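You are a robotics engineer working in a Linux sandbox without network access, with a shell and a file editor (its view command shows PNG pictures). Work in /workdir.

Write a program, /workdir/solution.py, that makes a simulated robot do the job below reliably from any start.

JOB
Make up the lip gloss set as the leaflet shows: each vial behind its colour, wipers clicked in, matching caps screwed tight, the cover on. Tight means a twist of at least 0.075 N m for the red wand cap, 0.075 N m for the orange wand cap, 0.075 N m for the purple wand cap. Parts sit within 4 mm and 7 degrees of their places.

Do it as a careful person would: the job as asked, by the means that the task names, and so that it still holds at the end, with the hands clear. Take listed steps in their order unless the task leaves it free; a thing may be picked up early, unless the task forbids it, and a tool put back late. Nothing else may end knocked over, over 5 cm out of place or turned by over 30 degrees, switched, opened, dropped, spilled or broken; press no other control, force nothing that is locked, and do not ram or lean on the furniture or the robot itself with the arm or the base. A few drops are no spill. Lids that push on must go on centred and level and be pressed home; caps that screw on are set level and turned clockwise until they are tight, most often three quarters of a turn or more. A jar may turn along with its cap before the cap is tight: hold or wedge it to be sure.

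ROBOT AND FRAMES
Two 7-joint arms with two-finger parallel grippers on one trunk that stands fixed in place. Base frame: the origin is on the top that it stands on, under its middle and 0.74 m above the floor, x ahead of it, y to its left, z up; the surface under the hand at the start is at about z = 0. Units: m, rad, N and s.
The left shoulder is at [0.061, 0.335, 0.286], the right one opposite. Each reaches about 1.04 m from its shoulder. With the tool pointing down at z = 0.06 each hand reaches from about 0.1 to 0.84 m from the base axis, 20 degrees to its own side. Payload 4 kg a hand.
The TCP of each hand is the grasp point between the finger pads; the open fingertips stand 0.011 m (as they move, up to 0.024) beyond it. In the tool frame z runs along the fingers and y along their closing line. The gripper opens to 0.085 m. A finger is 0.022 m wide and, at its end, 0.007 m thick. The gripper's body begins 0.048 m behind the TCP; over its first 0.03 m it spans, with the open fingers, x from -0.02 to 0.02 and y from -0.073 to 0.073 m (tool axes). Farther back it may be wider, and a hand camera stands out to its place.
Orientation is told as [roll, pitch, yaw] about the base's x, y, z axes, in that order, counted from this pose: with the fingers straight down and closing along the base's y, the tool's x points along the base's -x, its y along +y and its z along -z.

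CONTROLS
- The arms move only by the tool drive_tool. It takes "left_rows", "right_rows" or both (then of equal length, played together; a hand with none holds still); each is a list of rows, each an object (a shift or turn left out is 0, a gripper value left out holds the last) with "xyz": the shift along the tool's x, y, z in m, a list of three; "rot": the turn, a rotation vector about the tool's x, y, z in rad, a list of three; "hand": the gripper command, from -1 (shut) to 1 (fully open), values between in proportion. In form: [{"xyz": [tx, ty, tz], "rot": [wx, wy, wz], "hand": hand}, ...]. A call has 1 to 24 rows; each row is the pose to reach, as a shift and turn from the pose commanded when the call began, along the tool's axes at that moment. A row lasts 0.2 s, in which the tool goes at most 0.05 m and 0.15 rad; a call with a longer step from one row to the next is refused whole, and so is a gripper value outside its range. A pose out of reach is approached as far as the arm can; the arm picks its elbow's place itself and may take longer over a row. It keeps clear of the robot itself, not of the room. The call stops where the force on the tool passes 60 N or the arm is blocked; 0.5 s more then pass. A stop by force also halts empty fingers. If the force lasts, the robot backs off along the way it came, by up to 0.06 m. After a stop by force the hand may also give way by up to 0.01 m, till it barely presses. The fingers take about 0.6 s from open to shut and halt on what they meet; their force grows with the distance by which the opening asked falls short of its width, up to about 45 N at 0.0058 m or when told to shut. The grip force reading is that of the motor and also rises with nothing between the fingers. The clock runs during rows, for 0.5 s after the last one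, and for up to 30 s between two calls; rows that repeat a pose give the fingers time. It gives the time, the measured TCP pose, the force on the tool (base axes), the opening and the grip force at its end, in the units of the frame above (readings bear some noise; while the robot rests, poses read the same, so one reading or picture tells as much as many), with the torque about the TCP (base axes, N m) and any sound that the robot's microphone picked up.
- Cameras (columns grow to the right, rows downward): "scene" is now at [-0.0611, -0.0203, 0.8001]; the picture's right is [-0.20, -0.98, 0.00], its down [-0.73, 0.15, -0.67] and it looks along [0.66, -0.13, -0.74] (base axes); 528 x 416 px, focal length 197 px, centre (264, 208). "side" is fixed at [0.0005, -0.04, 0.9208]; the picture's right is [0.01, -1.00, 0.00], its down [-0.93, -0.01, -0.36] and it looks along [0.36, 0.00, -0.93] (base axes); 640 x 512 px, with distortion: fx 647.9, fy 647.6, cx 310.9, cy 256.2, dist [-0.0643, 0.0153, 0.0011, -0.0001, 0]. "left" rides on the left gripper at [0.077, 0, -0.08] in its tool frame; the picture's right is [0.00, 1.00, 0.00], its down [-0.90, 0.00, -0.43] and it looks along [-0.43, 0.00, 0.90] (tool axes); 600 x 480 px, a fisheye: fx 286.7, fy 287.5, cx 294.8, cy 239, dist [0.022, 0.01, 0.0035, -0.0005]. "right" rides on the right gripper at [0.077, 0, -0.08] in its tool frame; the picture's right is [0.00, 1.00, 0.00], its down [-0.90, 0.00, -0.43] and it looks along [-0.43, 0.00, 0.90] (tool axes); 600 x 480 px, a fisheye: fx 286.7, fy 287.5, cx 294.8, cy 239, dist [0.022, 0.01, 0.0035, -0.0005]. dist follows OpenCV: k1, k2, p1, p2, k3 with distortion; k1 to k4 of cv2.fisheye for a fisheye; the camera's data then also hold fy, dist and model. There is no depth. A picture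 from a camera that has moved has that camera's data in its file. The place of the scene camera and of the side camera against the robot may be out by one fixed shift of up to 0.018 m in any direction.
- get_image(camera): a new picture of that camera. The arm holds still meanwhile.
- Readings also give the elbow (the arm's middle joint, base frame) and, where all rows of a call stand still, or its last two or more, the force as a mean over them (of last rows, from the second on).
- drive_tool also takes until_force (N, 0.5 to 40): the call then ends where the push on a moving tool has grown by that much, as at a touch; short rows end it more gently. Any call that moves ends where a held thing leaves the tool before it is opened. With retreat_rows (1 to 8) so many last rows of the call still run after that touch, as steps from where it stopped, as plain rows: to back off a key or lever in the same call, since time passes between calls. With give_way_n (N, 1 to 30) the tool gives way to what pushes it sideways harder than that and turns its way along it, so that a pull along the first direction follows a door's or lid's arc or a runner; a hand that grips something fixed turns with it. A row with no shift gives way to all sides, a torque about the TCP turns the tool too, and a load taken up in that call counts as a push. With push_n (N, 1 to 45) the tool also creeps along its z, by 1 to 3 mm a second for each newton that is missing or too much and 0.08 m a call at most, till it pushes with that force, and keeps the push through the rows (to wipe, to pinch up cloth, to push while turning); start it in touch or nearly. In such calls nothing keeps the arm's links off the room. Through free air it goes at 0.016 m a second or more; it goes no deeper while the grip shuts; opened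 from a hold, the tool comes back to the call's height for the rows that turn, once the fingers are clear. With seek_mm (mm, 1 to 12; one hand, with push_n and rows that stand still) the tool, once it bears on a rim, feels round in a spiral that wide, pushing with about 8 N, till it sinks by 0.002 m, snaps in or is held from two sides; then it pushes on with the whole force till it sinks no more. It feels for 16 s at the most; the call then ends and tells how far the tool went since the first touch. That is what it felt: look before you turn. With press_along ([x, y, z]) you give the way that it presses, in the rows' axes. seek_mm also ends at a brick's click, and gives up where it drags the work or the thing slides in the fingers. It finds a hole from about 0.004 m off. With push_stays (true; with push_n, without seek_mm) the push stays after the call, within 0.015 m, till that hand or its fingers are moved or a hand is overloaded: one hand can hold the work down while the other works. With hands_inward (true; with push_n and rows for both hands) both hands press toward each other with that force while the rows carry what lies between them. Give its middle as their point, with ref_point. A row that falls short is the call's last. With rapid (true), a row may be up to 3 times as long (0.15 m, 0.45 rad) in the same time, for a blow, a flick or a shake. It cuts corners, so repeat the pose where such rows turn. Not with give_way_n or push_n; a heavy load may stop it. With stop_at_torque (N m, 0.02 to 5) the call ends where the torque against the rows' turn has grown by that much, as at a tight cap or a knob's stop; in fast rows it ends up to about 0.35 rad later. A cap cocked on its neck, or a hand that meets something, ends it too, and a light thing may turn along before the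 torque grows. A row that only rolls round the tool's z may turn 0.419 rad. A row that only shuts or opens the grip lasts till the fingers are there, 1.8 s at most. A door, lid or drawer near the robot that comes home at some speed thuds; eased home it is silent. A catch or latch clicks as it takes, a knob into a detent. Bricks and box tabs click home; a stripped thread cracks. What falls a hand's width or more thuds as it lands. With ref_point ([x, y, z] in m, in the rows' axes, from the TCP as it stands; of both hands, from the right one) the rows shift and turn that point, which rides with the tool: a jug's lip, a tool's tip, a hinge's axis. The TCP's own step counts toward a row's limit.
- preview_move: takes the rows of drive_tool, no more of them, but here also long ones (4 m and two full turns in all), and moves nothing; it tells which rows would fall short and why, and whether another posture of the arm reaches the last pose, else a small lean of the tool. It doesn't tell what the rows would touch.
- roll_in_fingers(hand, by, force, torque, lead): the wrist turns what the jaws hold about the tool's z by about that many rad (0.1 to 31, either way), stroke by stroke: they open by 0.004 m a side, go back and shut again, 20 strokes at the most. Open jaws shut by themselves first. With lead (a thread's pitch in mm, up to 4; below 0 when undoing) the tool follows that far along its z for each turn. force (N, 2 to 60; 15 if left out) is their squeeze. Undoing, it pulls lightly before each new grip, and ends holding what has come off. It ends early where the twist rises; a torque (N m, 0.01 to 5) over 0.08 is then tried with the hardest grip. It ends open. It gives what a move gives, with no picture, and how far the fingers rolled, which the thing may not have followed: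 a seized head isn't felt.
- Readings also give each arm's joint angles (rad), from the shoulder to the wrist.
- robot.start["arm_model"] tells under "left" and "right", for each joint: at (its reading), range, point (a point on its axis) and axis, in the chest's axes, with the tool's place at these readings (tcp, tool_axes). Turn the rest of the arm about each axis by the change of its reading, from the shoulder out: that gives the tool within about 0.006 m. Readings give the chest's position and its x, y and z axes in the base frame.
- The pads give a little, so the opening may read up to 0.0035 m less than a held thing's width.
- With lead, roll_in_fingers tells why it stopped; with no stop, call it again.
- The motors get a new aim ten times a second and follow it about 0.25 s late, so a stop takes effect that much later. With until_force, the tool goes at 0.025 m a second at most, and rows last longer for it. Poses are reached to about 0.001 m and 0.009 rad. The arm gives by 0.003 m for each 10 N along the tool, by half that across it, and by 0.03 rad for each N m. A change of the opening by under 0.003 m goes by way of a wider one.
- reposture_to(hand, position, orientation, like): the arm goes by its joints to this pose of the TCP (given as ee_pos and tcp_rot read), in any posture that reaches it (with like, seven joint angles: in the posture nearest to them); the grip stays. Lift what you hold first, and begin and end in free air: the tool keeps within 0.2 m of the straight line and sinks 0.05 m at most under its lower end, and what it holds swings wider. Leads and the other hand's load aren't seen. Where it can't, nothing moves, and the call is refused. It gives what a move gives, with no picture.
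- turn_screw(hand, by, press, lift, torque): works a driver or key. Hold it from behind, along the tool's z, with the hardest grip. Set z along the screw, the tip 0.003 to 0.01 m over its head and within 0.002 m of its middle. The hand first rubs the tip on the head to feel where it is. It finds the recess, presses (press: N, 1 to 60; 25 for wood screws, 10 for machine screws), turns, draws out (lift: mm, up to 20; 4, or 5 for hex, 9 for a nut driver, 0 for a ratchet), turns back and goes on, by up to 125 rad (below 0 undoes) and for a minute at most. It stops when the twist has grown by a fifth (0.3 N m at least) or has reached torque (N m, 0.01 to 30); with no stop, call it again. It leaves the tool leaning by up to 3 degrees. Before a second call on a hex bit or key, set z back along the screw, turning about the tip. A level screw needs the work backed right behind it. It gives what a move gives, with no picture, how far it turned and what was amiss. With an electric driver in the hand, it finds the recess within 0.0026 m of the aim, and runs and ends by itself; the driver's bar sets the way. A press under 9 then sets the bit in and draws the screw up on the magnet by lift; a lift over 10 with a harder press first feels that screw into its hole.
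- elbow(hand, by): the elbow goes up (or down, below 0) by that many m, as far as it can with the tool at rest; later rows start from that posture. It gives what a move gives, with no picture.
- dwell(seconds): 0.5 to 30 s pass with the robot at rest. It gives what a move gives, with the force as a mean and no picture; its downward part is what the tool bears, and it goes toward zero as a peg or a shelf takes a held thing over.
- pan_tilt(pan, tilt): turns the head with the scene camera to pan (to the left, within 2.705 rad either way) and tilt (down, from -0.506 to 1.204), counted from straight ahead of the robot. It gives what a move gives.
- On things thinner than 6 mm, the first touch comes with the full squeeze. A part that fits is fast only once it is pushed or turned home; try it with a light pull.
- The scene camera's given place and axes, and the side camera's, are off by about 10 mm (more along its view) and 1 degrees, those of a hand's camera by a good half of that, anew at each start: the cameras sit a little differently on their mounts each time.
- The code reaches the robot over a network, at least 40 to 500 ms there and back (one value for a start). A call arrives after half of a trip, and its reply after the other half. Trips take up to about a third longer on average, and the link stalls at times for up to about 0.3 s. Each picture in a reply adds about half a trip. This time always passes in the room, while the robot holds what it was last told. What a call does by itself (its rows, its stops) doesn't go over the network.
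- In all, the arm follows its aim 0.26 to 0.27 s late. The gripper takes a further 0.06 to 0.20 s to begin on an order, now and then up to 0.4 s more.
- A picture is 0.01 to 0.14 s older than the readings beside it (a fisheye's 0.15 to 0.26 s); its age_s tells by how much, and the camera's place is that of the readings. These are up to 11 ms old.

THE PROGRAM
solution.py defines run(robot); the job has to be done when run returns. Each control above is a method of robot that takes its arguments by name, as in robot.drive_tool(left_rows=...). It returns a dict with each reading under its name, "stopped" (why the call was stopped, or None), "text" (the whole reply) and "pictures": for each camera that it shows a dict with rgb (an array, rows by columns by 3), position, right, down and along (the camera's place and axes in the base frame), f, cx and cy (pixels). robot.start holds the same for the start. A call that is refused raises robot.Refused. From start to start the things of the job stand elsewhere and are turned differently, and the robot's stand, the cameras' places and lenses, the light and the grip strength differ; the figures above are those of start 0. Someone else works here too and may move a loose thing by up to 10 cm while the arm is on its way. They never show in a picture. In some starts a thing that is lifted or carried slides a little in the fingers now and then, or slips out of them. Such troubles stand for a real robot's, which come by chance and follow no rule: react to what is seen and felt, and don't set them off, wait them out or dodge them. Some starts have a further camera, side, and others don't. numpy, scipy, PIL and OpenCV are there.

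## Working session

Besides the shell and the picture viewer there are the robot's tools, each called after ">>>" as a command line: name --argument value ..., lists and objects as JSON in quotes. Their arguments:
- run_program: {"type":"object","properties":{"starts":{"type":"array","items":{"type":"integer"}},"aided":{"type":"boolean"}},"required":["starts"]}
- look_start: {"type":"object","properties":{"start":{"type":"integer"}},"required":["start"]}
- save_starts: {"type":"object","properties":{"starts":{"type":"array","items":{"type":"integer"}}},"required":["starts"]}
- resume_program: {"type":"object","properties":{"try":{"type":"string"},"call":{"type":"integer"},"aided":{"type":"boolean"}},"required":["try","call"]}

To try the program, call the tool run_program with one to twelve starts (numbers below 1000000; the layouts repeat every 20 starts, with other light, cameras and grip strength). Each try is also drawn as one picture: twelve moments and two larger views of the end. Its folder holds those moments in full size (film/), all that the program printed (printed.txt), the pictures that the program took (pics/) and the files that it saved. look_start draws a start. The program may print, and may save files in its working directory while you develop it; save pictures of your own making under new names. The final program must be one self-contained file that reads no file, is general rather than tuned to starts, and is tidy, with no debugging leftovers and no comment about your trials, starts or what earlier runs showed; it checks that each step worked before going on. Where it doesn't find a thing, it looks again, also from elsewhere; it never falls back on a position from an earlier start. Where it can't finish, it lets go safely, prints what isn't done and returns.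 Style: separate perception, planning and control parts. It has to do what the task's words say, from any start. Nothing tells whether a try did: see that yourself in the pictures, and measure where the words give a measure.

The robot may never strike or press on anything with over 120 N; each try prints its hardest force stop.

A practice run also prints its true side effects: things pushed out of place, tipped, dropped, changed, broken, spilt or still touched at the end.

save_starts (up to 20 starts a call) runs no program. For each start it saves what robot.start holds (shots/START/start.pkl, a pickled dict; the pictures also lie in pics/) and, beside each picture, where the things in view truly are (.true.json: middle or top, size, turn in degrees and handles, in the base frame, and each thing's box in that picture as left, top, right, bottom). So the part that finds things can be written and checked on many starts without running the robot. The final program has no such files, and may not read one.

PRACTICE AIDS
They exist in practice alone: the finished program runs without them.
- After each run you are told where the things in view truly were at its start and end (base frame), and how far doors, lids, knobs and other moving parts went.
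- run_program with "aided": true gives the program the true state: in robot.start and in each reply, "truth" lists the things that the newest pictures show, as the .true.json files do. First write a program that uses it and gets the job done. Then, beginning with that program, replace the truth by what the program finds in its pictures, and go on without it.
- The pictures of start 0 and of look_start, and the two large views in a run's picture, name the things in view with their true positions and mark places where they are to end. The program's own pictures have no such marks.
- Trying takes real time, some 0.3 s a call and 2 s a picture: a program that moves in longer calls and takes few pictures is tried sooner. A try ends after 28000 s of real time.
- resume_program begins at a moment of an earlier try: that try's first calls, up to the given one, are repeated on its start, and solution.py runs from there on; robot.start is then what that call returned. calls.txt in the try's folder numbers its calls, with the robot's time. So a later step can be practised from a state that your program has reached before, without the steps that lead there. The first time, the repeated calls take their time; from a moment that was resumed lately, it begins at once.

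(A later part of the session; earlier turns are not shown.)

```bash
cd /workdir; sed -E 's/ +/ /g; s/\[ /[/g; s/ q \[[^]]*\]//; s/ T \[[^]]*\]//; s/; the commanded pose is now the measured one//' runs/005_start5/trace.txt | awk '/^vial /{f=1} f' | grep -vE 'travel|follow' | awk '/PIC/{printf "[%s %s] ",$1,$NF; next} {print}' | sed -E 's/ \[-?0\.0[0-9]*, -?0\.0[0-9]*, [-0-9.]*\] F/ F/' | cut -c1-260
```

```text
vial [379.6 376.1 9. ] [0. -0. -75.4] 0.9655172413793104
[#50 15] #51 t=129 set_opening L [380.3 376.6 65. ] F [-0.3, 0.4, 0.5] w 21.9 16.0 | 
#52 t=131 force {'seconds': 0.5} L [380.3 376.6 65. ] F [-0.3, 0.1, 0.0] w 21.9 16.3 | 
[#53 16] [#55 17] held [-0.7 0. 56. ] [-0.1 0.3 -89.8] [-1.4 -0.3 57.5] [-0.3 0.5 -89.8] 0.2916666666666667
[#58 18] stand [296.1 172.7 0. ] [0. 0. 148.6] 0.609375
offset [1.7 -0.1 37.1] [0.4 0.3 91.4]
#59 t=144 {'until_force': 5} L [332.2 151.7 68.7] F [-0.2, -0.5, 0.1] w 21.9 15.2 | stopped in row 12 (left hand): the force on the tool changed by as much as was asked; the commanded pose now lies on the row's line, as far along as the tool got
#60 t=145 force {'seconds': 0.5} L [332.3 151.7 68.7] F [-0.7, -0.4, 0.3] w 21.9 15.4 | 
offset [0.6 -0.9 12.7] [0.4 0.3 91.4]
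[#61 19] #62 t=148 set_opening L [332.3 151.7 68.6] F [-1.4, -0.1, -0.5] w 36.3 0.0 | 
[#64 20]  TRUTH [([0.333, 0.152, 0.048], -120.0, 0, [0.013, 0.083])]
 TRUTH [([0.296, 0.172, 0.015], 150.0, 0, [0.0, 0.03])]
[#67 21] vial [394.2 322.9 9. ] [-0. -0. -75.6] 1.0
[#69 22] #70 t=161 set_opening L [394.4 323.4 64.5] F [0.6, 0.5, 0.4] w 21.9 15.9 | 
#71 t=163 force {'seconds': 0.5} L [394.4 323.4 64.5] F [0.3, -0.2, 0.8] w 21.9 16.0 | 
[#72 23] [#74 24] held [-0.2 0. 55.5] [-0.1 0. -90. ] [-1.6 -0.2 57.1] [-0.5 0.3 -89.8] 0.8433734939759037
[#77 25] stand [294.8 170.8 0. ] [0. 0. 152.2] 0.3466666666666667
offset [-0.6 -1.3 38.5] [0. -0.1 88. ]
#78 t=176 {'until_force': 5} L [296.5 172.4 68.3] F [-0.1, 0.2, 1.1] w 21.9 15.3 | stopped in row 12 (left hand): the force on the tool changed by as much as was asked; the commanded pose now lies on the row's line, as far along as the tool got
#79 t=177 force {'seconds': 0.5} L [296.5 172.4 68.3] F [-0.1, 0.3, -0.5] w 21.9 15.4 | 
offset [-0.5 -2.1 12.8] [0.1 -0.1 88. ]
[#80 26] #81 t=179 set_opening L [296.5 172.4 68.2] F [-0.9, 0.0, 0.4] w 36.1 0.1 | 
[#83 27]  TRUTH [([0.296, 0.173, 0.048], -120.0, 0, [0.013, 0.083])]
 TRUTH [([0.296, 0.172, 0.015], 150.0, 0, [0.0, 0.03])]
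[#86 28] vial [365.8 429.4 9. ] [0. 0. -76.1] 0.875
[#88 29] #89 t=193 set_opening L [366.6 429.4 65.3] F [0.4, -0.1, -0.1] w 21.8 15.8 | 
#90 t=194 force {'seconds': 0.5} L [366.6 429.4 65.3] F [-0.4, 0.2, -0.6] w 21.8 15.5 | 
[#91 30] [#93 31] held [-0.5 0. 56.3] [-0.3 -0.1 -90.1] [-1.3 0. 57.9] [0.5 -0.3 -90.2] 0.373134328358209
[#96 32] stand [295.3 171.3 0. ] [0. 0. 152.6] 0.32098765432098764
offset [0.7 0.5 35.9] [0.2 -0.1 87.3]
#97 t=206 {'until_force': 5} L [257.3 191.7 86.3] F [-0.5, 0.5, 0.3] w 21.8 15.8 | stopped in row 5 (left hand): the force on the tool changed by as much as was asked; the commanded pose now lies on the row's line, as far along as the tool got
#98 t=208 force {'seconds': 0.5} L [257.9 190.5 86.4] F [1.6, 0.3, 0.7] w 21.8 15.2 | 
offset [0.6 0.1 30.1] [0.2 -0.1 87.3]
[#99 33] #100 t=215 {'push_n': 8, 'seek_mm': 3} L [258.9 193.8 68.5] F [0.2, -0.2, 1.3] w 21.8 15.4 | the left tool went since the first touch: [0.0011, 0.0033, -0.0176] / stopped in row 2 (left hand): it sank and bears again, or is held from two sides
#101 t=216 force {'seconds': 0.5} L [258.9 193.6 68.5] F [0.3, -0.5, 0.0] w 21.8 15.8 | 
offset [0.7 -3.1 12.2] [0.7 -0.1 87.5]
#102 t=218 set_opening L [258.9 193.6 68.4] F [0.1, 0.4, 0.9] w 36.5 0.1 | 
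[#104 34]  TRUTH [([0.259, 0.193, 0.048], -120.0, 0, [0.013, 0.083])]
 TRUTH [([0.296, 0.173, 0.015], 150.0, 0, [0.0, 0.03])]
[#108 35] wiper [282.4 400.2 9. ] [-0. -0. 32.] 1.0
[#110 36] #111 t=236 set_opening L [282.6 400.5 44. ] F [0.4, 0.4, -0.4] w 14.1 6.2 | 
#112 t=238 force {'seconds': 0.5} L [282.6 400.5 44. ] F [0.7, 0.4, -0.1] w 14.1 6.6 | 
[#113 37] [#115 38] held [0.2 0. 35. ] [0. -0. -32.2] [-3.2 -0.2 34.7] [2.4 -3.7 -32.3] 0.2391304347826087
[#121 39] [#126 40] vial in stand [-42.8 -0.2 13. ] [-0. 0. 87.2] 0.868421052631579
offset [-1.3 0.6 86.8] [-0.3 -0. 29.4]
#128 t=273 {'until_force': 3} L [333.6 151.6 106.7] F [-0.4, -1.4, 0.7] w 14.1 6.1 | 
#129 t=275 force {'seconds': 0.5} L [333.6 151.6 106.8] F [-0.1, -0.3, 1.0] w 14.1 6.3 | 
offset [-1.3 -0.3 71.8] [-0.3 -0. 29.4]
[#130 41] #131 t=277 set_opening L [333.6 151.6 106.7] F [0.3, -1.1, 0.4] w 30.2 0.0 | 
[#133 42]  TRUTH [([0.333, 0.152, 0.079], -179.0, 0, [0.072, 0.087]), ([0.31, 0.358, 0.017], -75.0, 0, [0.009, 0.024]), ([0.324, 0.305, 0.017], -75.0, 0, [0.009, 0.024])]
#134 t=281 set_opening L [333.8 151.6 118.5] F [0.4, 0.0, 0.3] w 0.0 25.8 | 
#135 t=284 {'until_force': 3} L [333.4 151.9 109.7] F [0.3, -0.1, -0.6] w 0.0 25.8 | heard: snap / stopped in row 7 (left hand): the force on the tool changed by as much as was asked; the commanded pose now lies on the row's line, as far along as the tool got
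#136 t=285 force {'seconds': 0.5} L [333.5 151.8 109.9] F [0.1, 0.0, 0.5] w 0.0 25.8 | 
#137 t=287 {'push_n': 5} L [333.5 150.9 109.5] F [0.0, 0.9, 6.1] w 0.0 21.4 | 
#138 t=289 {'push_n': 10} L [334. 151.2 109.3] F [-0.9, 1.1, 9.8] w 0.0 21.6 | 
#139 t=291 {'push_n': 15} L [333.9 151. 109.3] F [-0.7, 0.7, 13.5] w 0.0 21.7 | 
#140 t=293 {'push_n': 20} L [334. 150.7 109.1] F [-1.1, 1.1, 20.4] w 0.0 22.2 | 
#141 t=295 {'push_n': 30} L [334.3 150.3 109. ] F [-3.2, 3.2, 29.6] w 0.0 22.3 | 
#143 t=299 set_opening L [332.5 151.2 137.3] F [0.2, -0.5, 1.1] w 40.0 0.1 | 
[#144 43]  TRUTH [([0.332, 0.151, 0.078], -179.0, 0, [0.071, 0.086]), ([0.31, 0.358, 0.017], -75.0, 0, [0.009, 0.024]), ([0.324, 0.305, 0.017], -75.0, 0, [0.009, 0.024])]
[#148 44] wiper [310.3 358. 9. ] [0. -0. -75.] 1.0
[#150 45] #151 t=315 set_opening L [309.1 358.7 33.1] F [-0.4, -0.1, 5.2] w 13.6 3.5 | 
#152 t=317 force {'seconds': 0.5} L [309.1 358.7 33.1] F [-0.5, -0.8, 5.5] w 13.6 4.1 | 
[#153 46] [#155 47] held [-1.2 0. 24.1] [-0.2 0.2 75.2] [-5.5 0.8 23.6] [-10. -2.3 75.4] 0.4186046511627907
[#159 48] vial in stand [0.8 -1.8 13. ] [-0. 0. 87.3] 0.8809523809523809
offset [3.2 -2.8 86.7] [0.4 0.6 -77.3]
#161 t=336 {'until_force': 3} L [294.8 173.9 106.1] F [0.1, -0.2, 0.8] w 13.2 2.9 | stopped in row 5 (left hand): the force on the tool changed by as much as was asked; the commanded pose now lies on the row's line, as far along as the tool got
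#162 t=337 force {'seconds': 0.5} L [294.8 174.7 106.6] F [0.0, -0.1, 1.4] w 13.2 2.8 | 
offset [3.2 -2.7 82.5] [0.4 0.6 -77.3]
[#163 49] #164 t=339 set_opening L [294.7 174.7 106.5] F [-1.1, 0.0, -0.1] w 29.9 0.0 | 
[#166 50]  TRUTH [([0.332, 0.151, 0.078], -179.0, 0, [0.071, 0.086]), ([0.298, 0.172, 0.086], 77.0, 59, [0.074, 0.098]), ([0.322, 0.303, 0.017], -77.0, 0, [0.009, 0.024])]
#167 t=343 set_opening L [295.4 174.2 118.4] F [0.2, 0.6, 3.6] w 0.0 21.5 | 
#168 t=345 {'until_force': 3} L [294.6 173.9 118.5] F [0.5, -0.7, 1.8] w 0.0 21.9 | stopped in row 4 (left hand): the force on the tool changed by as much as was asked; the commanded pose now lies on the row's line, as far along as the tool got
#169 t=346 force {'seconds': 0.5} L [294.5 173.9 118.6] F [0.3, 0.2, 1.3] w 0.0 22.3 | 
#170 t=348 {'push_n': 5} L [294.7 173.8 118.1] F [-0.3, -0.3, 4.6] w 0.0 22.5 | 
#171 t=350 {'push_n': 10} L [295.1 173.6 117.2] F [-1.2, 1.1, 9.5] w 0.0 21.6 | 
#172 t=352 {'push_n': 15} L [295.7 172.5 116.4] F [-0.8, 0.2, 15.8] w 0.0 22.1 | 
#173 t=354 {'push_n': 20} L [296.2 172.5 115.9] F [-0.1, 0.6, 20.9] w 0.0 22.0 | 
#174 t=356 {'push_n': 30} L [297.1 171.5 115.1] F [-1.0, 0.6, 29.1] w 0.0 22.1 | 
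```

```bash
cd /workdir; ls; ls dev runs; cat dev/mk.sh; cat dev/p0_head.py
```

```text
dev
pics
runs
shots
solution.py
start0
view
dev:
col.py
dbg.py
dv.py
e1.py
e2.py
e3.py
g2.py
g3.py
g4.py
geo.py
lib0.py
m.py
mk.sh
mt.pkl
p0_head.py
p1_see.py
p3_plan.py
p4_ctrl.py
tr.sh

runs:
002_start0
003_start13
003_start5
004_start5
005_start5
#!/bin/bash
# mk.sh            -> final solution.py ; mk.sh dbg [exp.py] -> with tracing
cd /workdir/dev
if [ "$1" = dbg ]; then cat p[0-9]_*.py $2 dbg.py > ../solution.py; else cat p[0-9]_*.py > ../solution.py; fi
python3 -m py_compile ../solution.py && rm -rf ../__pycache__
"""Make up the lip gloss set: vials into the stand, wipers clicked in, caps screwed tight, cover on.

Perception fits the parts' outlines to pictures of the hand cameras, whose mounts are calibrated
on the stand.  Planning chooses the hand, the grasp and the path.  Control drives the arms.
The job ties them together and checks each step by sight and by touch.

Poses are 4 x 4 matrices in the base frame; units are m, rad and N.
"""
import itertools
from dataclasses import dataclass, field
from functools import cached_property

import cv2
import numpy as np
from scipy.ndimage import gaussian_filter1d
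from scipy.spatial.transform import Rotation

# ======================================================================================
# Dimensions
# ======================================================================================

COLOURS = ("red", "orange", "purple")
SIDES = ("left", "right")

BOARD_TOP = 0.009
RACK_TOP = 0.064

STAND_HALF = (0.062, 0.018)
STAND_TOP = 0.030
PLINTH_HALF = (0.069, 0.025)
PLINTH_TOP = 0.010
SOCKET_HALF = 0.0115
SOCKET_FLOOR = 0.012
SOCKETS = (-0.042, 0.0, 0.042)

VIAL_HALF = 0.0109
VIAL_SHOULDER = 0.060
VIAL_HEIGHT = 0.070
NECK_RADIUS = 0.008

WIPER_RADIUS = 0.0072
WIPER_BORE = 0.0045
WIPER_FOOT = 0.004
WIPER_HEIGHT = 0.015

CAP_RADIUS = 0.0109
CAP_HEIGHT = 0.0306
CAP_BAND = 0.002
WAND_LENGTH = 0.050

COVER_HALF = (0.065, 0.021)
COVER_HEIGHT = 0.098
BADGE_RADIUS = 0.009

FULL_OPENING = 0.085
CAMERA_PLACE = (0.077, 0.0, -0.080)
CAMERA_PITCH = np.radians(25.5)

# ======================================================================================
# Geometry
# ======================================================================================

UP = np.array([0.0, 0.0, 1.0])
TOOL_DOWN = np.diag([-1.0, 1.0, -1.0, 1.0])


def frame(position=(0, 0, 0), rotation=np.eye(3)):
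    pose = np.eye(4)
    pose[:3, :3], pose[:3, 3] = rotation, position
    return pose


def shift(x=0.0, y=0.0, z=0.0):
    return frame((x, y, z))


def turn(x=0.0, y=0.0, z=0.0):
    """The turn by a rotation vector."""
    return frame(rotation=Rotation.from_rotvec([x, y, z]).as_matrix())


def inverse(pose):
    return frame(-pose[:3, :3].T @ pose[:3, 3], pose[:3, :3].T)


def apply(pose, points):
    return np.asarray(points, float) @ pose[:3, :3].T + pose[:3, 3]


def rotation_vector(pose):
    return Rotation.from_matrix(pose[:3, :3]).as_rotvec()


def nudged(pose, step):
    """The pose after a shift and a turn (six numbers) along its own axes."""
    return pose @ shift(*step[:3]) @ turn(*step[3:])


def raised(pose, height):
    return shift(z=height) @ pose


def heading(pose):
    return np.arctan2(pose[1, 0], pose[0, 0])


def tilt(pose):
    return np.arccos(np.clip(pose[2, 2], -1, 1))


def wrap(angle):
    return (angle + np.pi) % (2 * np.pi) - np.pi


def length(vectors):
    return np.linalg.norm(vectors, axis=-1)


def unit(vectors):
    return vectors / (length(vectors)[..., None] + 1e-12)


def ramp(values, low, high):
    return np.clip((values - low) / (high - low), 0, 1)


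def tool_pose(position, yaw=0.0, lean=0.0, roll=0.0):
    """A tool pose counted from straight down; a positive lean brings the camera on top."""
    return frame(position, Rotation.from_euler("xyz", [roll, lean, yaw]).as_matrix()) @ TOOL_DOWN


def tool_angles(pose):
    """Yaw, lean and roll of a tool pose."""
    return Rotation.from_matrix((pose @ TOOL_DOWN)[:3, :3]).as_euler("xyz")[::-1]


def fingertip_reach(opening):
    """How far the fingertips stand beyond the TCP; they swing forward as the gripper shuts."""
    return 0.024 - 0.057 + np.sqrt(0.057 ** 2 - (opening / 2 - 0.006) ** 2)


@dataclass
class Box:
    """A box between two corners that are given in its own frame."""
    pose: np.ndarray
    low: tuple
    high: tuple

    def moved(self, pose):
        return Box(pose @ self.pose, self.low, self.high)

    def corners(self):
        return apply(self.pose, list(itertools.product(*zip(self.low, self.high))))

    def distance(self, points):
        """Distance of each point from the box, below zero inside it."""
        local = apply(inverse(self.pose), points)
        beyond = np.maximum(np.subtract(self.low, local), local - self.high)
        return length(np.maximum(beyond, 0)) + np.minimum(beyond.max(-1), 0)

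    def hides(self, eye, points):
        """For each point, whether the box lies between it and the eye."""
        to_local = inverse(self.pose)
        start = apply(to_local, eye)
        way = apply(to_local, points) - start + 1e-12
        first, second = (self.low - start) / way, (self.high - start) / way
        enter, leave = np.minimum(first, second).max(-1), np.maximum(first, second).min(-1)
        return (enter < leave) & (enter < 1) & (leave > 0)


def block(half_x, half_y, bottom, top):
    return Box(np.eye(4), (-half_x, -half_y, bottom), (half_x, half_y, top))


def circle(radius, z, count=28):
    angles = np.linspace(0, 2 * np.pi, count, endpoint=False)
    return np.c_[radius * np.cos(angles), radius * np.sin(angles), np.full(count, z)]


def rectangle(half_x, half_y, z, x=0.0):
    return np.array([(x + i * half_x, j * half_y, z) for i, j in ((1, 1), (-1, 1), (-1, -1), (1, -1))])
```

```bash
cd /workdir/dev; cat p1_see.py
```

```text
# ======================================================================================
# Perception: cameras and pictures
# ======================================================================================

TABLE_COLOUR = np.array([139.0, 120.0, 92.5])
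HUES = {"red": (-17, 20), "orange": (-53, -24), "purple": (32, 80)}


class HandCamera:
    """A fisheye on a gripper.  Its mount and its colour balance are learnt during the run."""

    def __init__(self, picture):
        self.focal = np.array([picture["f"], picture["fy"]])
        self.centre = np.array([picture["cx"], picture["cy"]])
        self.warp = np.r_[np.asarray(picture["dist"])[::-1], 1.0]
        self.mount = shift(*CAMERA_PLACE) @ turn(y=-CAMERA_PITCH) @ turn(z=np.pi / 2)
        self.gain = None

    def balance(self, rgb):
        """Set the gains from the table's wood, which fills most of a picture from above."""
        pixels = cv2.blur(rgb[:len(rgb) * 5 // 8], (5, 5)).reshape(-1, 3) + 1.0
        red, blue = np.log(pixels[:, [0, 2]] / pixels[:, [1]]).T
        lit = pixels[:, 1] > 30
        warmth = red - blue
        wood = lit & (abs(warmth - np.percentile(warmth[lit], 65)) < 0.15)
        level = np.median(pixels[wood, 1]) * np.exp([np.median(red[wood]), 0, np.median(blue[wood])])
        self.gain = (TABLE_COLOUR / level).astype(np.float32)

    def pixels(self, points):
        radius = length(points[..., :2]) + 1e-12
        angle = np.arctan2(radius, points[..., 2])
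        scale = angle * np.polyval(self.warp, angle ** 2) / radius
        return self.centre + self.focal * points[..., :2] * scale[..., None]

    def rays(self, pixels):
        flat = (np.asarray(pixels, float) - self.centre) / self.focal
        angle = radius = length(flat)
        for _ in range(6):
            angle = radius / np.polyval(self.warp, angle ** 2)
        return np.concatenate([unit(flat) * np.sin(angle)[..., None], np.cos(angle)[..., None]], -1)


def sample(image, pixels):
    """Bilinear samples of an image at an array of pixel places."""
    grid = np.asarray(pixels, np.float32)
    rows = grid.reshape(len(grid), -1, 2)
    values = cv2.remap(image, rows, None, cv2.INTER_LINEAR, borderMode=cv2.BORDER_REPLICATE)
    return values.reshape(grid.shape[:-1] + image.shape[2:])


def hand_boxes(opening):
    """The fingers and the gripper's body, in the tool frame."""
    gap, tip = opening / 2, fingertip_reach(opening)
    finger = [((-0.0115, gap, tip - 0.038), (0.0115, gap + 0.008, tip)),
              ((-0.0115, gap + 0.008, tip - 0.038), (0.0115, gap + 0.016, tip - 0.018)),
              ((-0.019, gap + 0.002, -0.048), (0.019, gap + 0.036, tip - 0.036))]
    boxes = [Box(turn(z=angle), *corners) for angle in (0, np.pi) for corners in finger]
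    return boxes + [block(0.02, 0.073, -0.078, -0.048)]


class View:
    """One picture of a hand camera with the tool pose that it was taken from."""

    def __init__(self, camera, rgb, tool, opening):
        if camera.gain is None:
            camera.balance(rgb)
        self.camera, self.tool, self.opening = camera, tool, opening
        self.rgb = rgb.astype(np.float32) * camera.gain
        self.hand = [box.moved(tool) for box in hand_boxes(opening)]

    @property
    def pose(self):
        return self.tool @ self.camera.mount

    @property
    def eye(self):
        return self.pose[:3, 3]

    def project(self, points):
        return self.camera.pixels(apply(inverse(self.pose), points))

    def on_level(self, pixels, height):
        """Where the rays through pixels meet a level plane."""
        rays = self.camera.rays(pixels) @ self.pose[:3, :3].T
        return self.eye + rays * ((height - self.eye[2]) / np.minimum(rays[..., 2:], -1e-3))

    def shows(self, points, screens=()):
        """For each point, whether it is in the picture and behind neither the hand nor a screen."""
        pixels = self.project(points)
        rows, columns = self.rgb.shape[:2]
        seen = ((pixels > 4) & (pixels < (columns - 5, 0.88 * rows))).all(-1)
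        seen &= length((pixels - self.camera.centre) / self.camera.focal) < 1.1
        for box in (*self.hand, *screens):
            seen &= ~box.hides(self.eye, points)
        return seen

    @cached_property
    def light(self):
        """Brightness, weighted so that white stands out from wood and copper."""
        return self.rgb @ np.float32([0.1, 0.5, 0.4])

    @cached_property
    def tint(self):
        """Near zero on wood and on all greys, well above it on the three gloss colours."""
        return self.rgb @ np.float32([1.18, -2.0, 0.82])

    @cached_property
    def paint(self):
        """For each gloss colour, how much each pixel looks like it (0 to 1)."""
        logs = np.log(cv2.GaussianBlur(self.rgb, (0, 0), 0.7) + 3)
        red, blue = logs[..., 0] - logs[..., 1], logs[..., 2] - logs[..., 1]
        hue = np.degrees(np.arctan2(blue, red))
        vivid = ramp(red + 0.48 * blue, 0.08, 0.17) * ramp(logs.max(-1), np.log(28), np.log(40))
        return {colour: (vivid * ramp(hue, low - 4, low) * ramp(hue, high + 4, high)).astype(np.float32)
                for colour, (low, high) in HUES.items()}


# ======================================================================================
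# Perception: outlines and their fit to pictures
# ======================================================================================

@dataclass
class Stroke:
    """Directed edges in a thing's frame.  The cue is what is stronger on their left as seen:
    "light" or a gloss colour; "any" stands for a change of either sign."""
    starts: np.ndarray
    ends: np.ndarray
    cue: str


def loop(corners, cue):
    return Stroke(corners, np.roll(corners, -1, 0), cue)


def silhouette(corners, eye, cue):
    """The outline of a convex body as seen from the eye."""
    along = unit(corners.mean(0) - eye)
    across = unit(np.cross(along, np.eye(3)[np.argmin(abs(along))]))
    rays = corners - eye
    flat = np.c_[rays @ across, rays @ np.cross(across, along)] / (rays @ along)[:, None]
    return loop(corners[cv2.convexHull(np.float32(1000 * flat), returnPoints=False).ravel()], cue)


class Shape:
    """What a thing looks like: its strokes as seen from an eye in its frame, and the boxes
    of its own that hide some of them."""
    middle = (0.0, 0.0, 0.0)
    screens = ()

    def strokes(self, eye):
        raise NotImplementedError


class StandShape(Shape):
    middle = (0.0, 0.0, STAND_TOP)

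    def __init__(self, contents=()):
        self.screens = tuple(contents)

    def strokes(self, eye):
        sockets = [loop(rectangle(SOCKET_HALF, SOCKET_HALF, STAND_TOP, x)[::-1], "light") for x in SOCKETS]
        return [loop(rectangle(*STAND_HALF, STAND_TOP), "light"), *sockets]


class VialShape(Shape):
    middle = (0.0, 0.0, VIAL_SHOULDER / 2)
    screens = (block(NECK_RADIUS, NECK_RADIUS, VIAL_SHOULDER, VIAL_HEIGHT),)
    body = block(VIAL_HALF, VIAL_HALF, 0, VIAL_SHOULDER).corners()

    def __init__(self, colour):
        self.colour = colour

    def strokes(self, eye):
        return [silhouette(self.body, eye, self.colour)]


class CapShape(VialShape):
    middle = (0.0, 0.0, CAP_HEIGHT / 2)
    screens = ()
    body = np.r_[circle(CAP_RADIUS, CAP_BAND), circle(CAP_RADIUS, CAP_HEIGHT)]


class WiperRingShape(Shape):
    """The white ring that a wiper's flange shows from above."""
    middle = (0.0, 0.0, WIPER_HEIGHT)

    def strokes(self, eye):
        return [loop(circle(WIPER_RADIUS, WIPER_HEIGHT), "light"),
                loop(circle(WIPER_BORE, WIPER_HEIGHT, 20)[::-1], "light")]


class CoverShape(Shape):
    middle = (0.0, 0.0, COVER_HEIGHT)

    def strokes(self, eye):
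        rim, top = rectangle(*COVER_HALF, 0), rectangle(*COVER_HALF, COVER_HEIGHT)
        return [loop(top, "any"), silhouette(np.r_[rim, top], eye, "any"),
                loop(circle(BADGE_RADIUS, COVER_HEIGHT), "any")]


@dataclass
class Edges:
    """Points of an outline (in the thing's frame) and the picture's edges matched to them."""
    view: View
    points: np.ndarray
    pixels: np.ndarray
    normals: np.ndarray
    found: np.ndarray

    def misses(self, pose):
        """How many pixels each point lies outside its edge."""
        return ((self.view.project(apply(pose, self.points)) - self.pixels) * self.normals).sum(1)

    def slopes(self, pose, pivot):
        """How the misses change as the points shift and turn along the axes of a pivot pose."""
        points = apply(pose, self.points)
        moved = self.view.project(points[:, None] + 1e-5 * pivot[:3, :3].T)
        along = ((moved - self.view.project(points)[:, None]) * self.normals[:, None]).sum(-1) / 1e-5
        return np.c_[along, np.cross(apply(inverse(pivot), points), along)]


def stroke_points(view, pose, stroke, screens, spacing=3.0):
    """Visible points along a stroke, with their pixels and outward normals in the picture."""
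    spans = length(view.project(apply(pose, stroke.ends)) - view.project(apply(pose, stroke.starts)))
    counts = np.clip(spans / spacing - 1, 1, 40).astype(int)
    edge = np.repeat(np.arange(len(counts)), counts)
    share = np.concatenate([np.arange(1, count + 1) / (count + 1) for count in counts])
    ways = (stroke.ends - stroke.starts)[edge]
    points = stroke.starts[edge] + share[:, None] * ways
    seen = view.shows(apply(pose, points), screens)
    points, ways = points[seen], ways[seen]
    pixels = view.project(apply(pose, points))
    tangents = unit(view.project(apply(pose, points + 1e-3 * ways)) - pixels)
    return points, pixels, np.c_[-tangents[:, 1], tangents[:, 0]]


def nearest_edges(view, pixels, normals, cue, reach):
    """Along each normal, the offset of the likeliest edge within reach, and whether there is one."""
    per_pixel, margin = 4, 10
    offsets = np.arange(-int(reach * per_pixel) - margin, int(reach * per_pixel) + margin + 1) / per_pixel
    lines = pixels[:, None] + offsets[:, None] * normals[:, None]
    aside = np.c_[normals[:, 1], -normals[:, 0]][:, None]
    image = {"light": view.light, "any": view.rgb}.get(cue, view.tint)
    profiles = sum(sample(image, lines + k * aside) for k in (-1, 0, 1)) / 3
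    fall = -gaussian_filter1d(profiles, 0.65 * per_pixel, axis=1, order=1) * per_pixel
    if cue == "any":
        fall = length(fall)
    peaks = (fall >= np.roll(fall, 1, 1)) & (fall > np.roll(fall, -1, 1)) & (abs(offsets) <= reach)
    peaks &= fall > {"light": 4.0, "any": 2.5}.get(cue, 2.0)
    if cue in COLOURS:
        paint = sample(view.paint[cue], lines)
        peaks &= np.roll(paint, 6, 1) - np.roll(paint, -margin, 1) > 0.3
    merit = peaks * np.sqrt(abs(fall)) * np.exp(-0.5 * (offsets / reach) ** 2)
    rows, best = np.arange(len(pixels)), merit.argmax(1)
    before, at, after = (fall[rows, best + k] for k in (-1, 0, 1))
    between = np.clip(0.5 * (before - after) / np.minimum(before - 2 * at + after, -1e-6), -1, 1)
    return offsets[best] + between / per_pixel, merit[rows, best] > 0


def match_edges(view, shape, pose, reach, screens=()):
    screens = [*screens, *(box.moved(pose) for box in shape.screens)]
    columns = [[np.zeros((0, 3))], [np.zeros((0, 2))], [np.zeros((0, 2))], [np.zeros(0, bool)]]
    for stroke in shape.strokes(apply(inverse(pose), view.eye)):
        points, pixels, normals = stroke_points(view, pose, stroke, screens)
        if len(points):
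            offsets, found = nearest_edges(view, pixels, normals, stroke.cue, reach)
            for column, values in zip(columns, (points, pixels + offsets[:, None] * normals, normals, found)):
                column.append(values)
    return Edges(view, *map(np.concatenate, columns))


@dataclass
class Fit:
    """A fitted pose, the share of its visible outline that lies on edges, and those edges."""
    pose: np.ndarray
    support: float
    edges: list = field(default_factory=list)


def freedom(across=0.02, height=1e-5, tip=1e-5, spin=0.3):
    """How far a fit may shift and turn a thing, as standard deviations along level axes."""
    return np.array([across, across, height, tip, tip, spin])


def robust_step(slopes, misses, scale, gone, allowed):
    """One Gauss-Newton step that discounts stray edges and holds to a prior."""
    weights = 1 / (1 + (misses / scale) ** 2)
    prior = 1 / allowed ** 2
    normal = slopes.T @ (weights[:, None] * slopes) + np.diag(prior)
    return -np.linalg.solve(normal, slopes.T @ (weights * misses) + prior * gone)


def fit_shape(shape, guess, views, allowed, screens=(), reach=8.0, axes=np.eye(3)):
    """Move a shape from a guess until its outline lies on the views' edges.
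    It may shift and turn about its middle, along the given axes, as far as allowed."""
    pivot = frame(apply(guess, shape.middle), axes)
    held, gone = inverse(pivot) @ guess, np.zeros(6)
    reaches = [r for r in (24, 16, 12, 8, 8, 5, 3, 2, 2) if r <= reach]
    for span in reaches:
        edges = [match_edges(view, shape, pivot @ held, span, screens) for view in views]
        for _ in range(3):
            misses = np.concatenate([e.misses(pivot @ held)[e.found] for e in edges])
            slopes = np.concatenate([e.slopes(pivot @ held, pivot)[e.found] for e in edges])
            step = robust_step(slopes, misses, max(0.4, span / 4), gone, allowed)
            pivot, gone = nudged(pivot, step), gone + step
    pose = pivot @ held
    good = np.concatenate([e.found & (abs(e.misses(pose)) < 1.2) for e in edges])
    return Fit(pose, good.sum() / max(len(good), 16), edges)


def calibrate_mount(camera, fits):
    """Refine a camera's mount from fits of the resting stand in views from several poses.
    Returns the stand's pose, or None, with the mount unchanged, if the views disagree."""
    edges = [fit.edges[0] for fit in fits]
    last = fits[-1].pose
    stand, first_mount = shift(*last[:2, 3]) @ turn(z=heading(last)), camera.mount
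    flips = [turn(z=np.pi * (np.cos(heading(fit.pose) - heading(last)) < 0)) for fit in fits]
    allowed, gone = np.r_[freedom(0.1, spin=1.0), [0.02] * 3, [0.02] * 3], np.zeros(12)
    for scale in (30, 10, 3, 1, 0.5, 0.5, 0.5):
        misses = [e.misses(stand @ flip)[e.found] for e, flip in zip(edges, flips)]
        slopes = [np.c_[e.slopes(stand @ flip, stand), -e.slopes(stand @ flip, e.view.pose)][e.found]
                  for e, flip in zip(edges, flips)]
        step = robust_step(np.concatenate(slopes), np.concatenate(misses), scale, gone, allowed)
        stand, camera.mount, gone = nudged(stand, step[:6]), nudged(camera.mount, step[6:]), gone + step
    if max(np.median(abs(miss)) for miss in misses) > 0.7:
        camera.mount = first_mount
        return None
    return stand
```

```bash
cd /workdir/dev; cat p3_plan.py p4_ctrl.py
```

```text
# ======================================================================================
# Planning: reach and paths
# ======================================================================================

UPPER_ARM, FOREARM, HAND_LENGTH = 0.421, 0.3143, 0.3095
WRIST_SPAN = (0.262, 0.715)


class Reach:
    """An arm's kinematics with its elbow up."""

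    def __init__(self, model, chest):
        self.shoulder = np.add(chest, [*model["point"][0][:2], model["point"][1][2]])
        self.sign = -np.sign(model["axis"][0][2])

    def wrist(self, tool):
        """The wrist's bearing, distance over the ground and height, counted from the shoulder."""
        x, y, z = tool[:3, 3] - HAND_LENGTH * tool[:3, 2] - self.shoulder
        return np.array([np.arctan2(y, x), np.hypot(x, y), z])

    def twist(self, tool):
        """How far the hand is turned from the middle of its range, where the camera is outermost."""
        return wrap(tool_angles(tool)[0] - self.wrist(tool)[0] - np.pi)

    def posture(self, tool):
        bearing, radius, height = self.wrist(tool)
        bend = (radius ** 2 + height ** 2 - UPPER_ARM ** 2 - FOREARM ** 2) / (2 * UPPER_ARM * FOREARM)
        elbow = np.arccos(np.clip(bend, -1, 1))
        lift = np.arctan2(radius, height) - np.arctan2(FOREARM * np.sin(elbow), UPPER_ARM + FOREARM * bend)
        hand = inverse(turn(z=bearing) @ turn(y=lift + elbow)) @ tool
        roll = np.arctan2(hand[1, 2], hand[0, 2])
        spin = wrap(np.arctan2(hand[2, 1], -hand[2, 0]) - np.pi)
        return np.array([-self.sign * bearing, lift, 0.0, elbow, self.sign * roll, tilt(hand), self.sign * spin])

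    def strain(self, tool):
        """How awkward a pose is for the arm; infinite where it is out of reach."""
        span, twist = np.hypot(*self.wrist(tool)[1:]), abs(self.twist(tool))
        if not WRIST_SPAN[0] < span < WRIST_SPAN[1] or twist > 2.75 or self.posture(tool)[5] > 1.9:
            return np.inf
        return 0.1 * twist + ramp(twist, 2.0, 2.75) + ramp(span, 0.30, WRIST_SPAN[0]) + ramp(span, 0.55, 0.72)

    def within_span(self, tool):
        """The pose, shifted toward or away from the shoulder as far as the wrist's span requires."""
        bearing, radius, height = self.wrist(tool)
        least, most = (np.sqrt(max(span ** 2 - height ** 2, 0.19 ** 2))
                       for span in (WRIST_SPAN[0] + 0.001, WRIST_SPAN[1] - 0.001))
        change = np.clip(radius, least, most) - radius
        return shift(change * np.cos(bearing), change * np.sin(bearing)) @ tool

    def swing(self, start, goal, start_twist=None):
        """Poses from start to goal that keep the wrist within its span and its range of twist."""
        first = self.twist(start) if start_twist is None else start_twist
        (_, *from_angles), (goal_yaw, *to_angles) = tool_angles(start), tool_angles(goal)
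        turned = self.twist(goal) - first + self.wrist(goal)[0] - self.wrist(start)[0]
        count = int(max(abs(turned) / 0.9, length(goal[:3, 3] - start[:3, 3]) / 0.09)) + 1
        places = np.linspace(start[:3, 3], goal[:3, 3], count + 1)[1:-1]
        angles = np.linspace([goal_yaw - turned, *from_angles], [goal_yaw, *to_angles], count + 1)[1:-1]
        return [self.within_span(tool_pose(place, *angle)) for place, angle in zip(places, angles)] + [goal]

    def route(self, start, goal, height, start_twist=None):
        """Up to a travelling height, across, and down to the goal."""
        above_start, above_goal = (raised(pose, max(0.0, height - pose[2, 3])) for pose in (start, goal))
        return [above_start, *self.swing(above_start, above_goal, start_twist), goal]


# ======================================================================================
# Control
# ======================================================================================

class Setback(Exception):
    """A step did not go as planned; the job looks again and tries once more."""


class Link:
    """Calls the robot and keeps its newest readings."""

    def __init__(self, robot):
        self.robot = robot
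        self.readings = dict(robot.start)

    def call(self, control, **arguments):
        try:
            reply = getattr(self.robot, control)(**arguments)
        except self.robot.Refused as refusal:
            raise Setback(f"{control} was refused: {refusal}") from refusal
        if "clock" in reply:
            self.readings = {**self.readings, **reply}
        return reply


def paced(start, path, step, turn_step):
    """One pose for each row along a path, easing in and out."""
    poses = [start, *path]
    legs = [np.r_[b[:3, 3] - a[:3, 3], rotation_vector(inverse(a) @ b)] for a, b in zip(poses, poses[1:])]
    ends = np.cumsum([0.0] + [max(length(leg[:3]) / step, length(leg[3:]) / turn_step, 1e-6) for leg in legs])
    count = int(np.ceil(ends[-1] + min(2.0, ends[-1])))
    speeds = np.minimum(np.minimum(np.arange(1, count + 1), np.arange(count, 0, -1)), 3)
    rows = []
    for progress in np.cumsum(speeds) / speeds.sum() * ends[-1]:
        k = min(np.searchsorted(ends, progress), len(legs)) - 1
        part = legs[k] * (progress - ends[k]) / (ends[k + 1] - ends[k])
        rows.append(shift(*part[:3]) @ poses[k] @ turn(*part[3:]))
    return rows


class Arm:
    """One arm with its gripper and its camera."""

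    def __init__(self, link, side):
        start = link.robot.start
        self.link, self.side = link, side
        self.reach = Reach(start["arm_model"][side], start["chest position"])
        self.camera = HandCamera(start["pictures"][side])
        self.aim = self.pose

    def reading(self, name):
        return self.link.readings[f"{self.side}_{name}"]

    @property
    def pose(self):
        return tool_pose(self.reading("ee_pos"), *self.reading("tcp_rot")[::-1])

    @property
    def opening(self):
        return self.reading("gripper_width")

    @property
    def twist(self):
        """The hand's twist, counted on past half a turn where the wrist is wound that far."""
        twist, joints = self.reach.twist(self.pose), self.reading("joint angles")
        wound = -self.reach.sign * (joints[6] + joints[4] * np.cos(joints[5]))
        return wound + wrap(twist - wound)

    def look(self):
        picture = self.link.call("get_image", camera=self.side)["pictures"][self.side]
        return View(self.camera, picture["rgb"], self.pose, self.opening)

    def rows(self, poses, opening=None):
        grip = {} if opening is None else {"hand": float(2 * opening / FULL_OPENING - 1)}
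        rows, turned = [], np.zeros(3)
        for pose in poses:
            step = inverse(self.aim) @ pose
            ways = rotation_vector(step) + np.outer([0, -2 * np.pi], unit(rotation_vector(step)))
            turned = ways[length(ways - turned).argmin()]
            rows.append({"xyz": step[:3, 3].tolist(), "rot": turned.tolist(), **grip})
        return {f"{self.side}_rows": rows}

    def can_follow(self, path):
        kept = np.unique(np.linspace(len(path) - 1, 0, 24).round().astype(int))
        return "fall short" not in self.link.call("preview_move", **self.rows([path[k] for k in kept]))["text"]

    def drive(self, poses, opening=None, **options):
        """Play one row for each pose.  Returns why the rows were stopped, or None."""
        for first in range(0, len(poses), 24):
            part = poses[first:first + 24]
            reply = self.link.call("drive_tool", **self.rows(part, opening), **options)
            stopped = reply["stopped"] or ("out of reach" if "out of reach" in reply["text"] else None)
            self.aim = self.pose if stopped or "push_n" in options else part[-1]
            if stopped:
                return stopped
        return None

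    def follow(self, *legs, step=0.045, turn_step=0.14, opening=None, rest=2):
        """Go through free air along legs, each a list of poses, halting briefly after each."""
        poses = [self.aim]
        for leg in legs:
            poses += paced(poses[-1], leg, step, turn_step) + [leg[-1]]
        stopped = self.drive(poses[1:] + rest * poses[-1:], opening)
        if stopped:
            raise Setback(f"the {self.side} arm was stopped: {stopped}")

    def travel(self, goal, height, **pace):
        path = self.reach.route(self.aim, goal, height, self.twist)
        if not self.can_follow(path):
            raise Setback(f"the {self.side} arm has no clear way to its goal")
        self.follow(path[:1], path[1:-1], path[-1:], **pace)

    def reposture(self, goal):
        """Go to a pose by the joints, ending with the elbow up."""
        self.link.call("reposture_to", hand=self.side, position=goal[:3, 3].tolist(),
                       orientation=tool_angles(goal)[::-1].tolist(), like=self.reach.posture(goal).tolist())
        self.aim = self.pose

    def set_opening(self, opening):
        self.drive([self.aim], opening)

    def force(self):
        """The mean force on the resting tool."""
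        self.link.call("dwell", seconds=0.5)
        return np.array(self.reading("force"))
```

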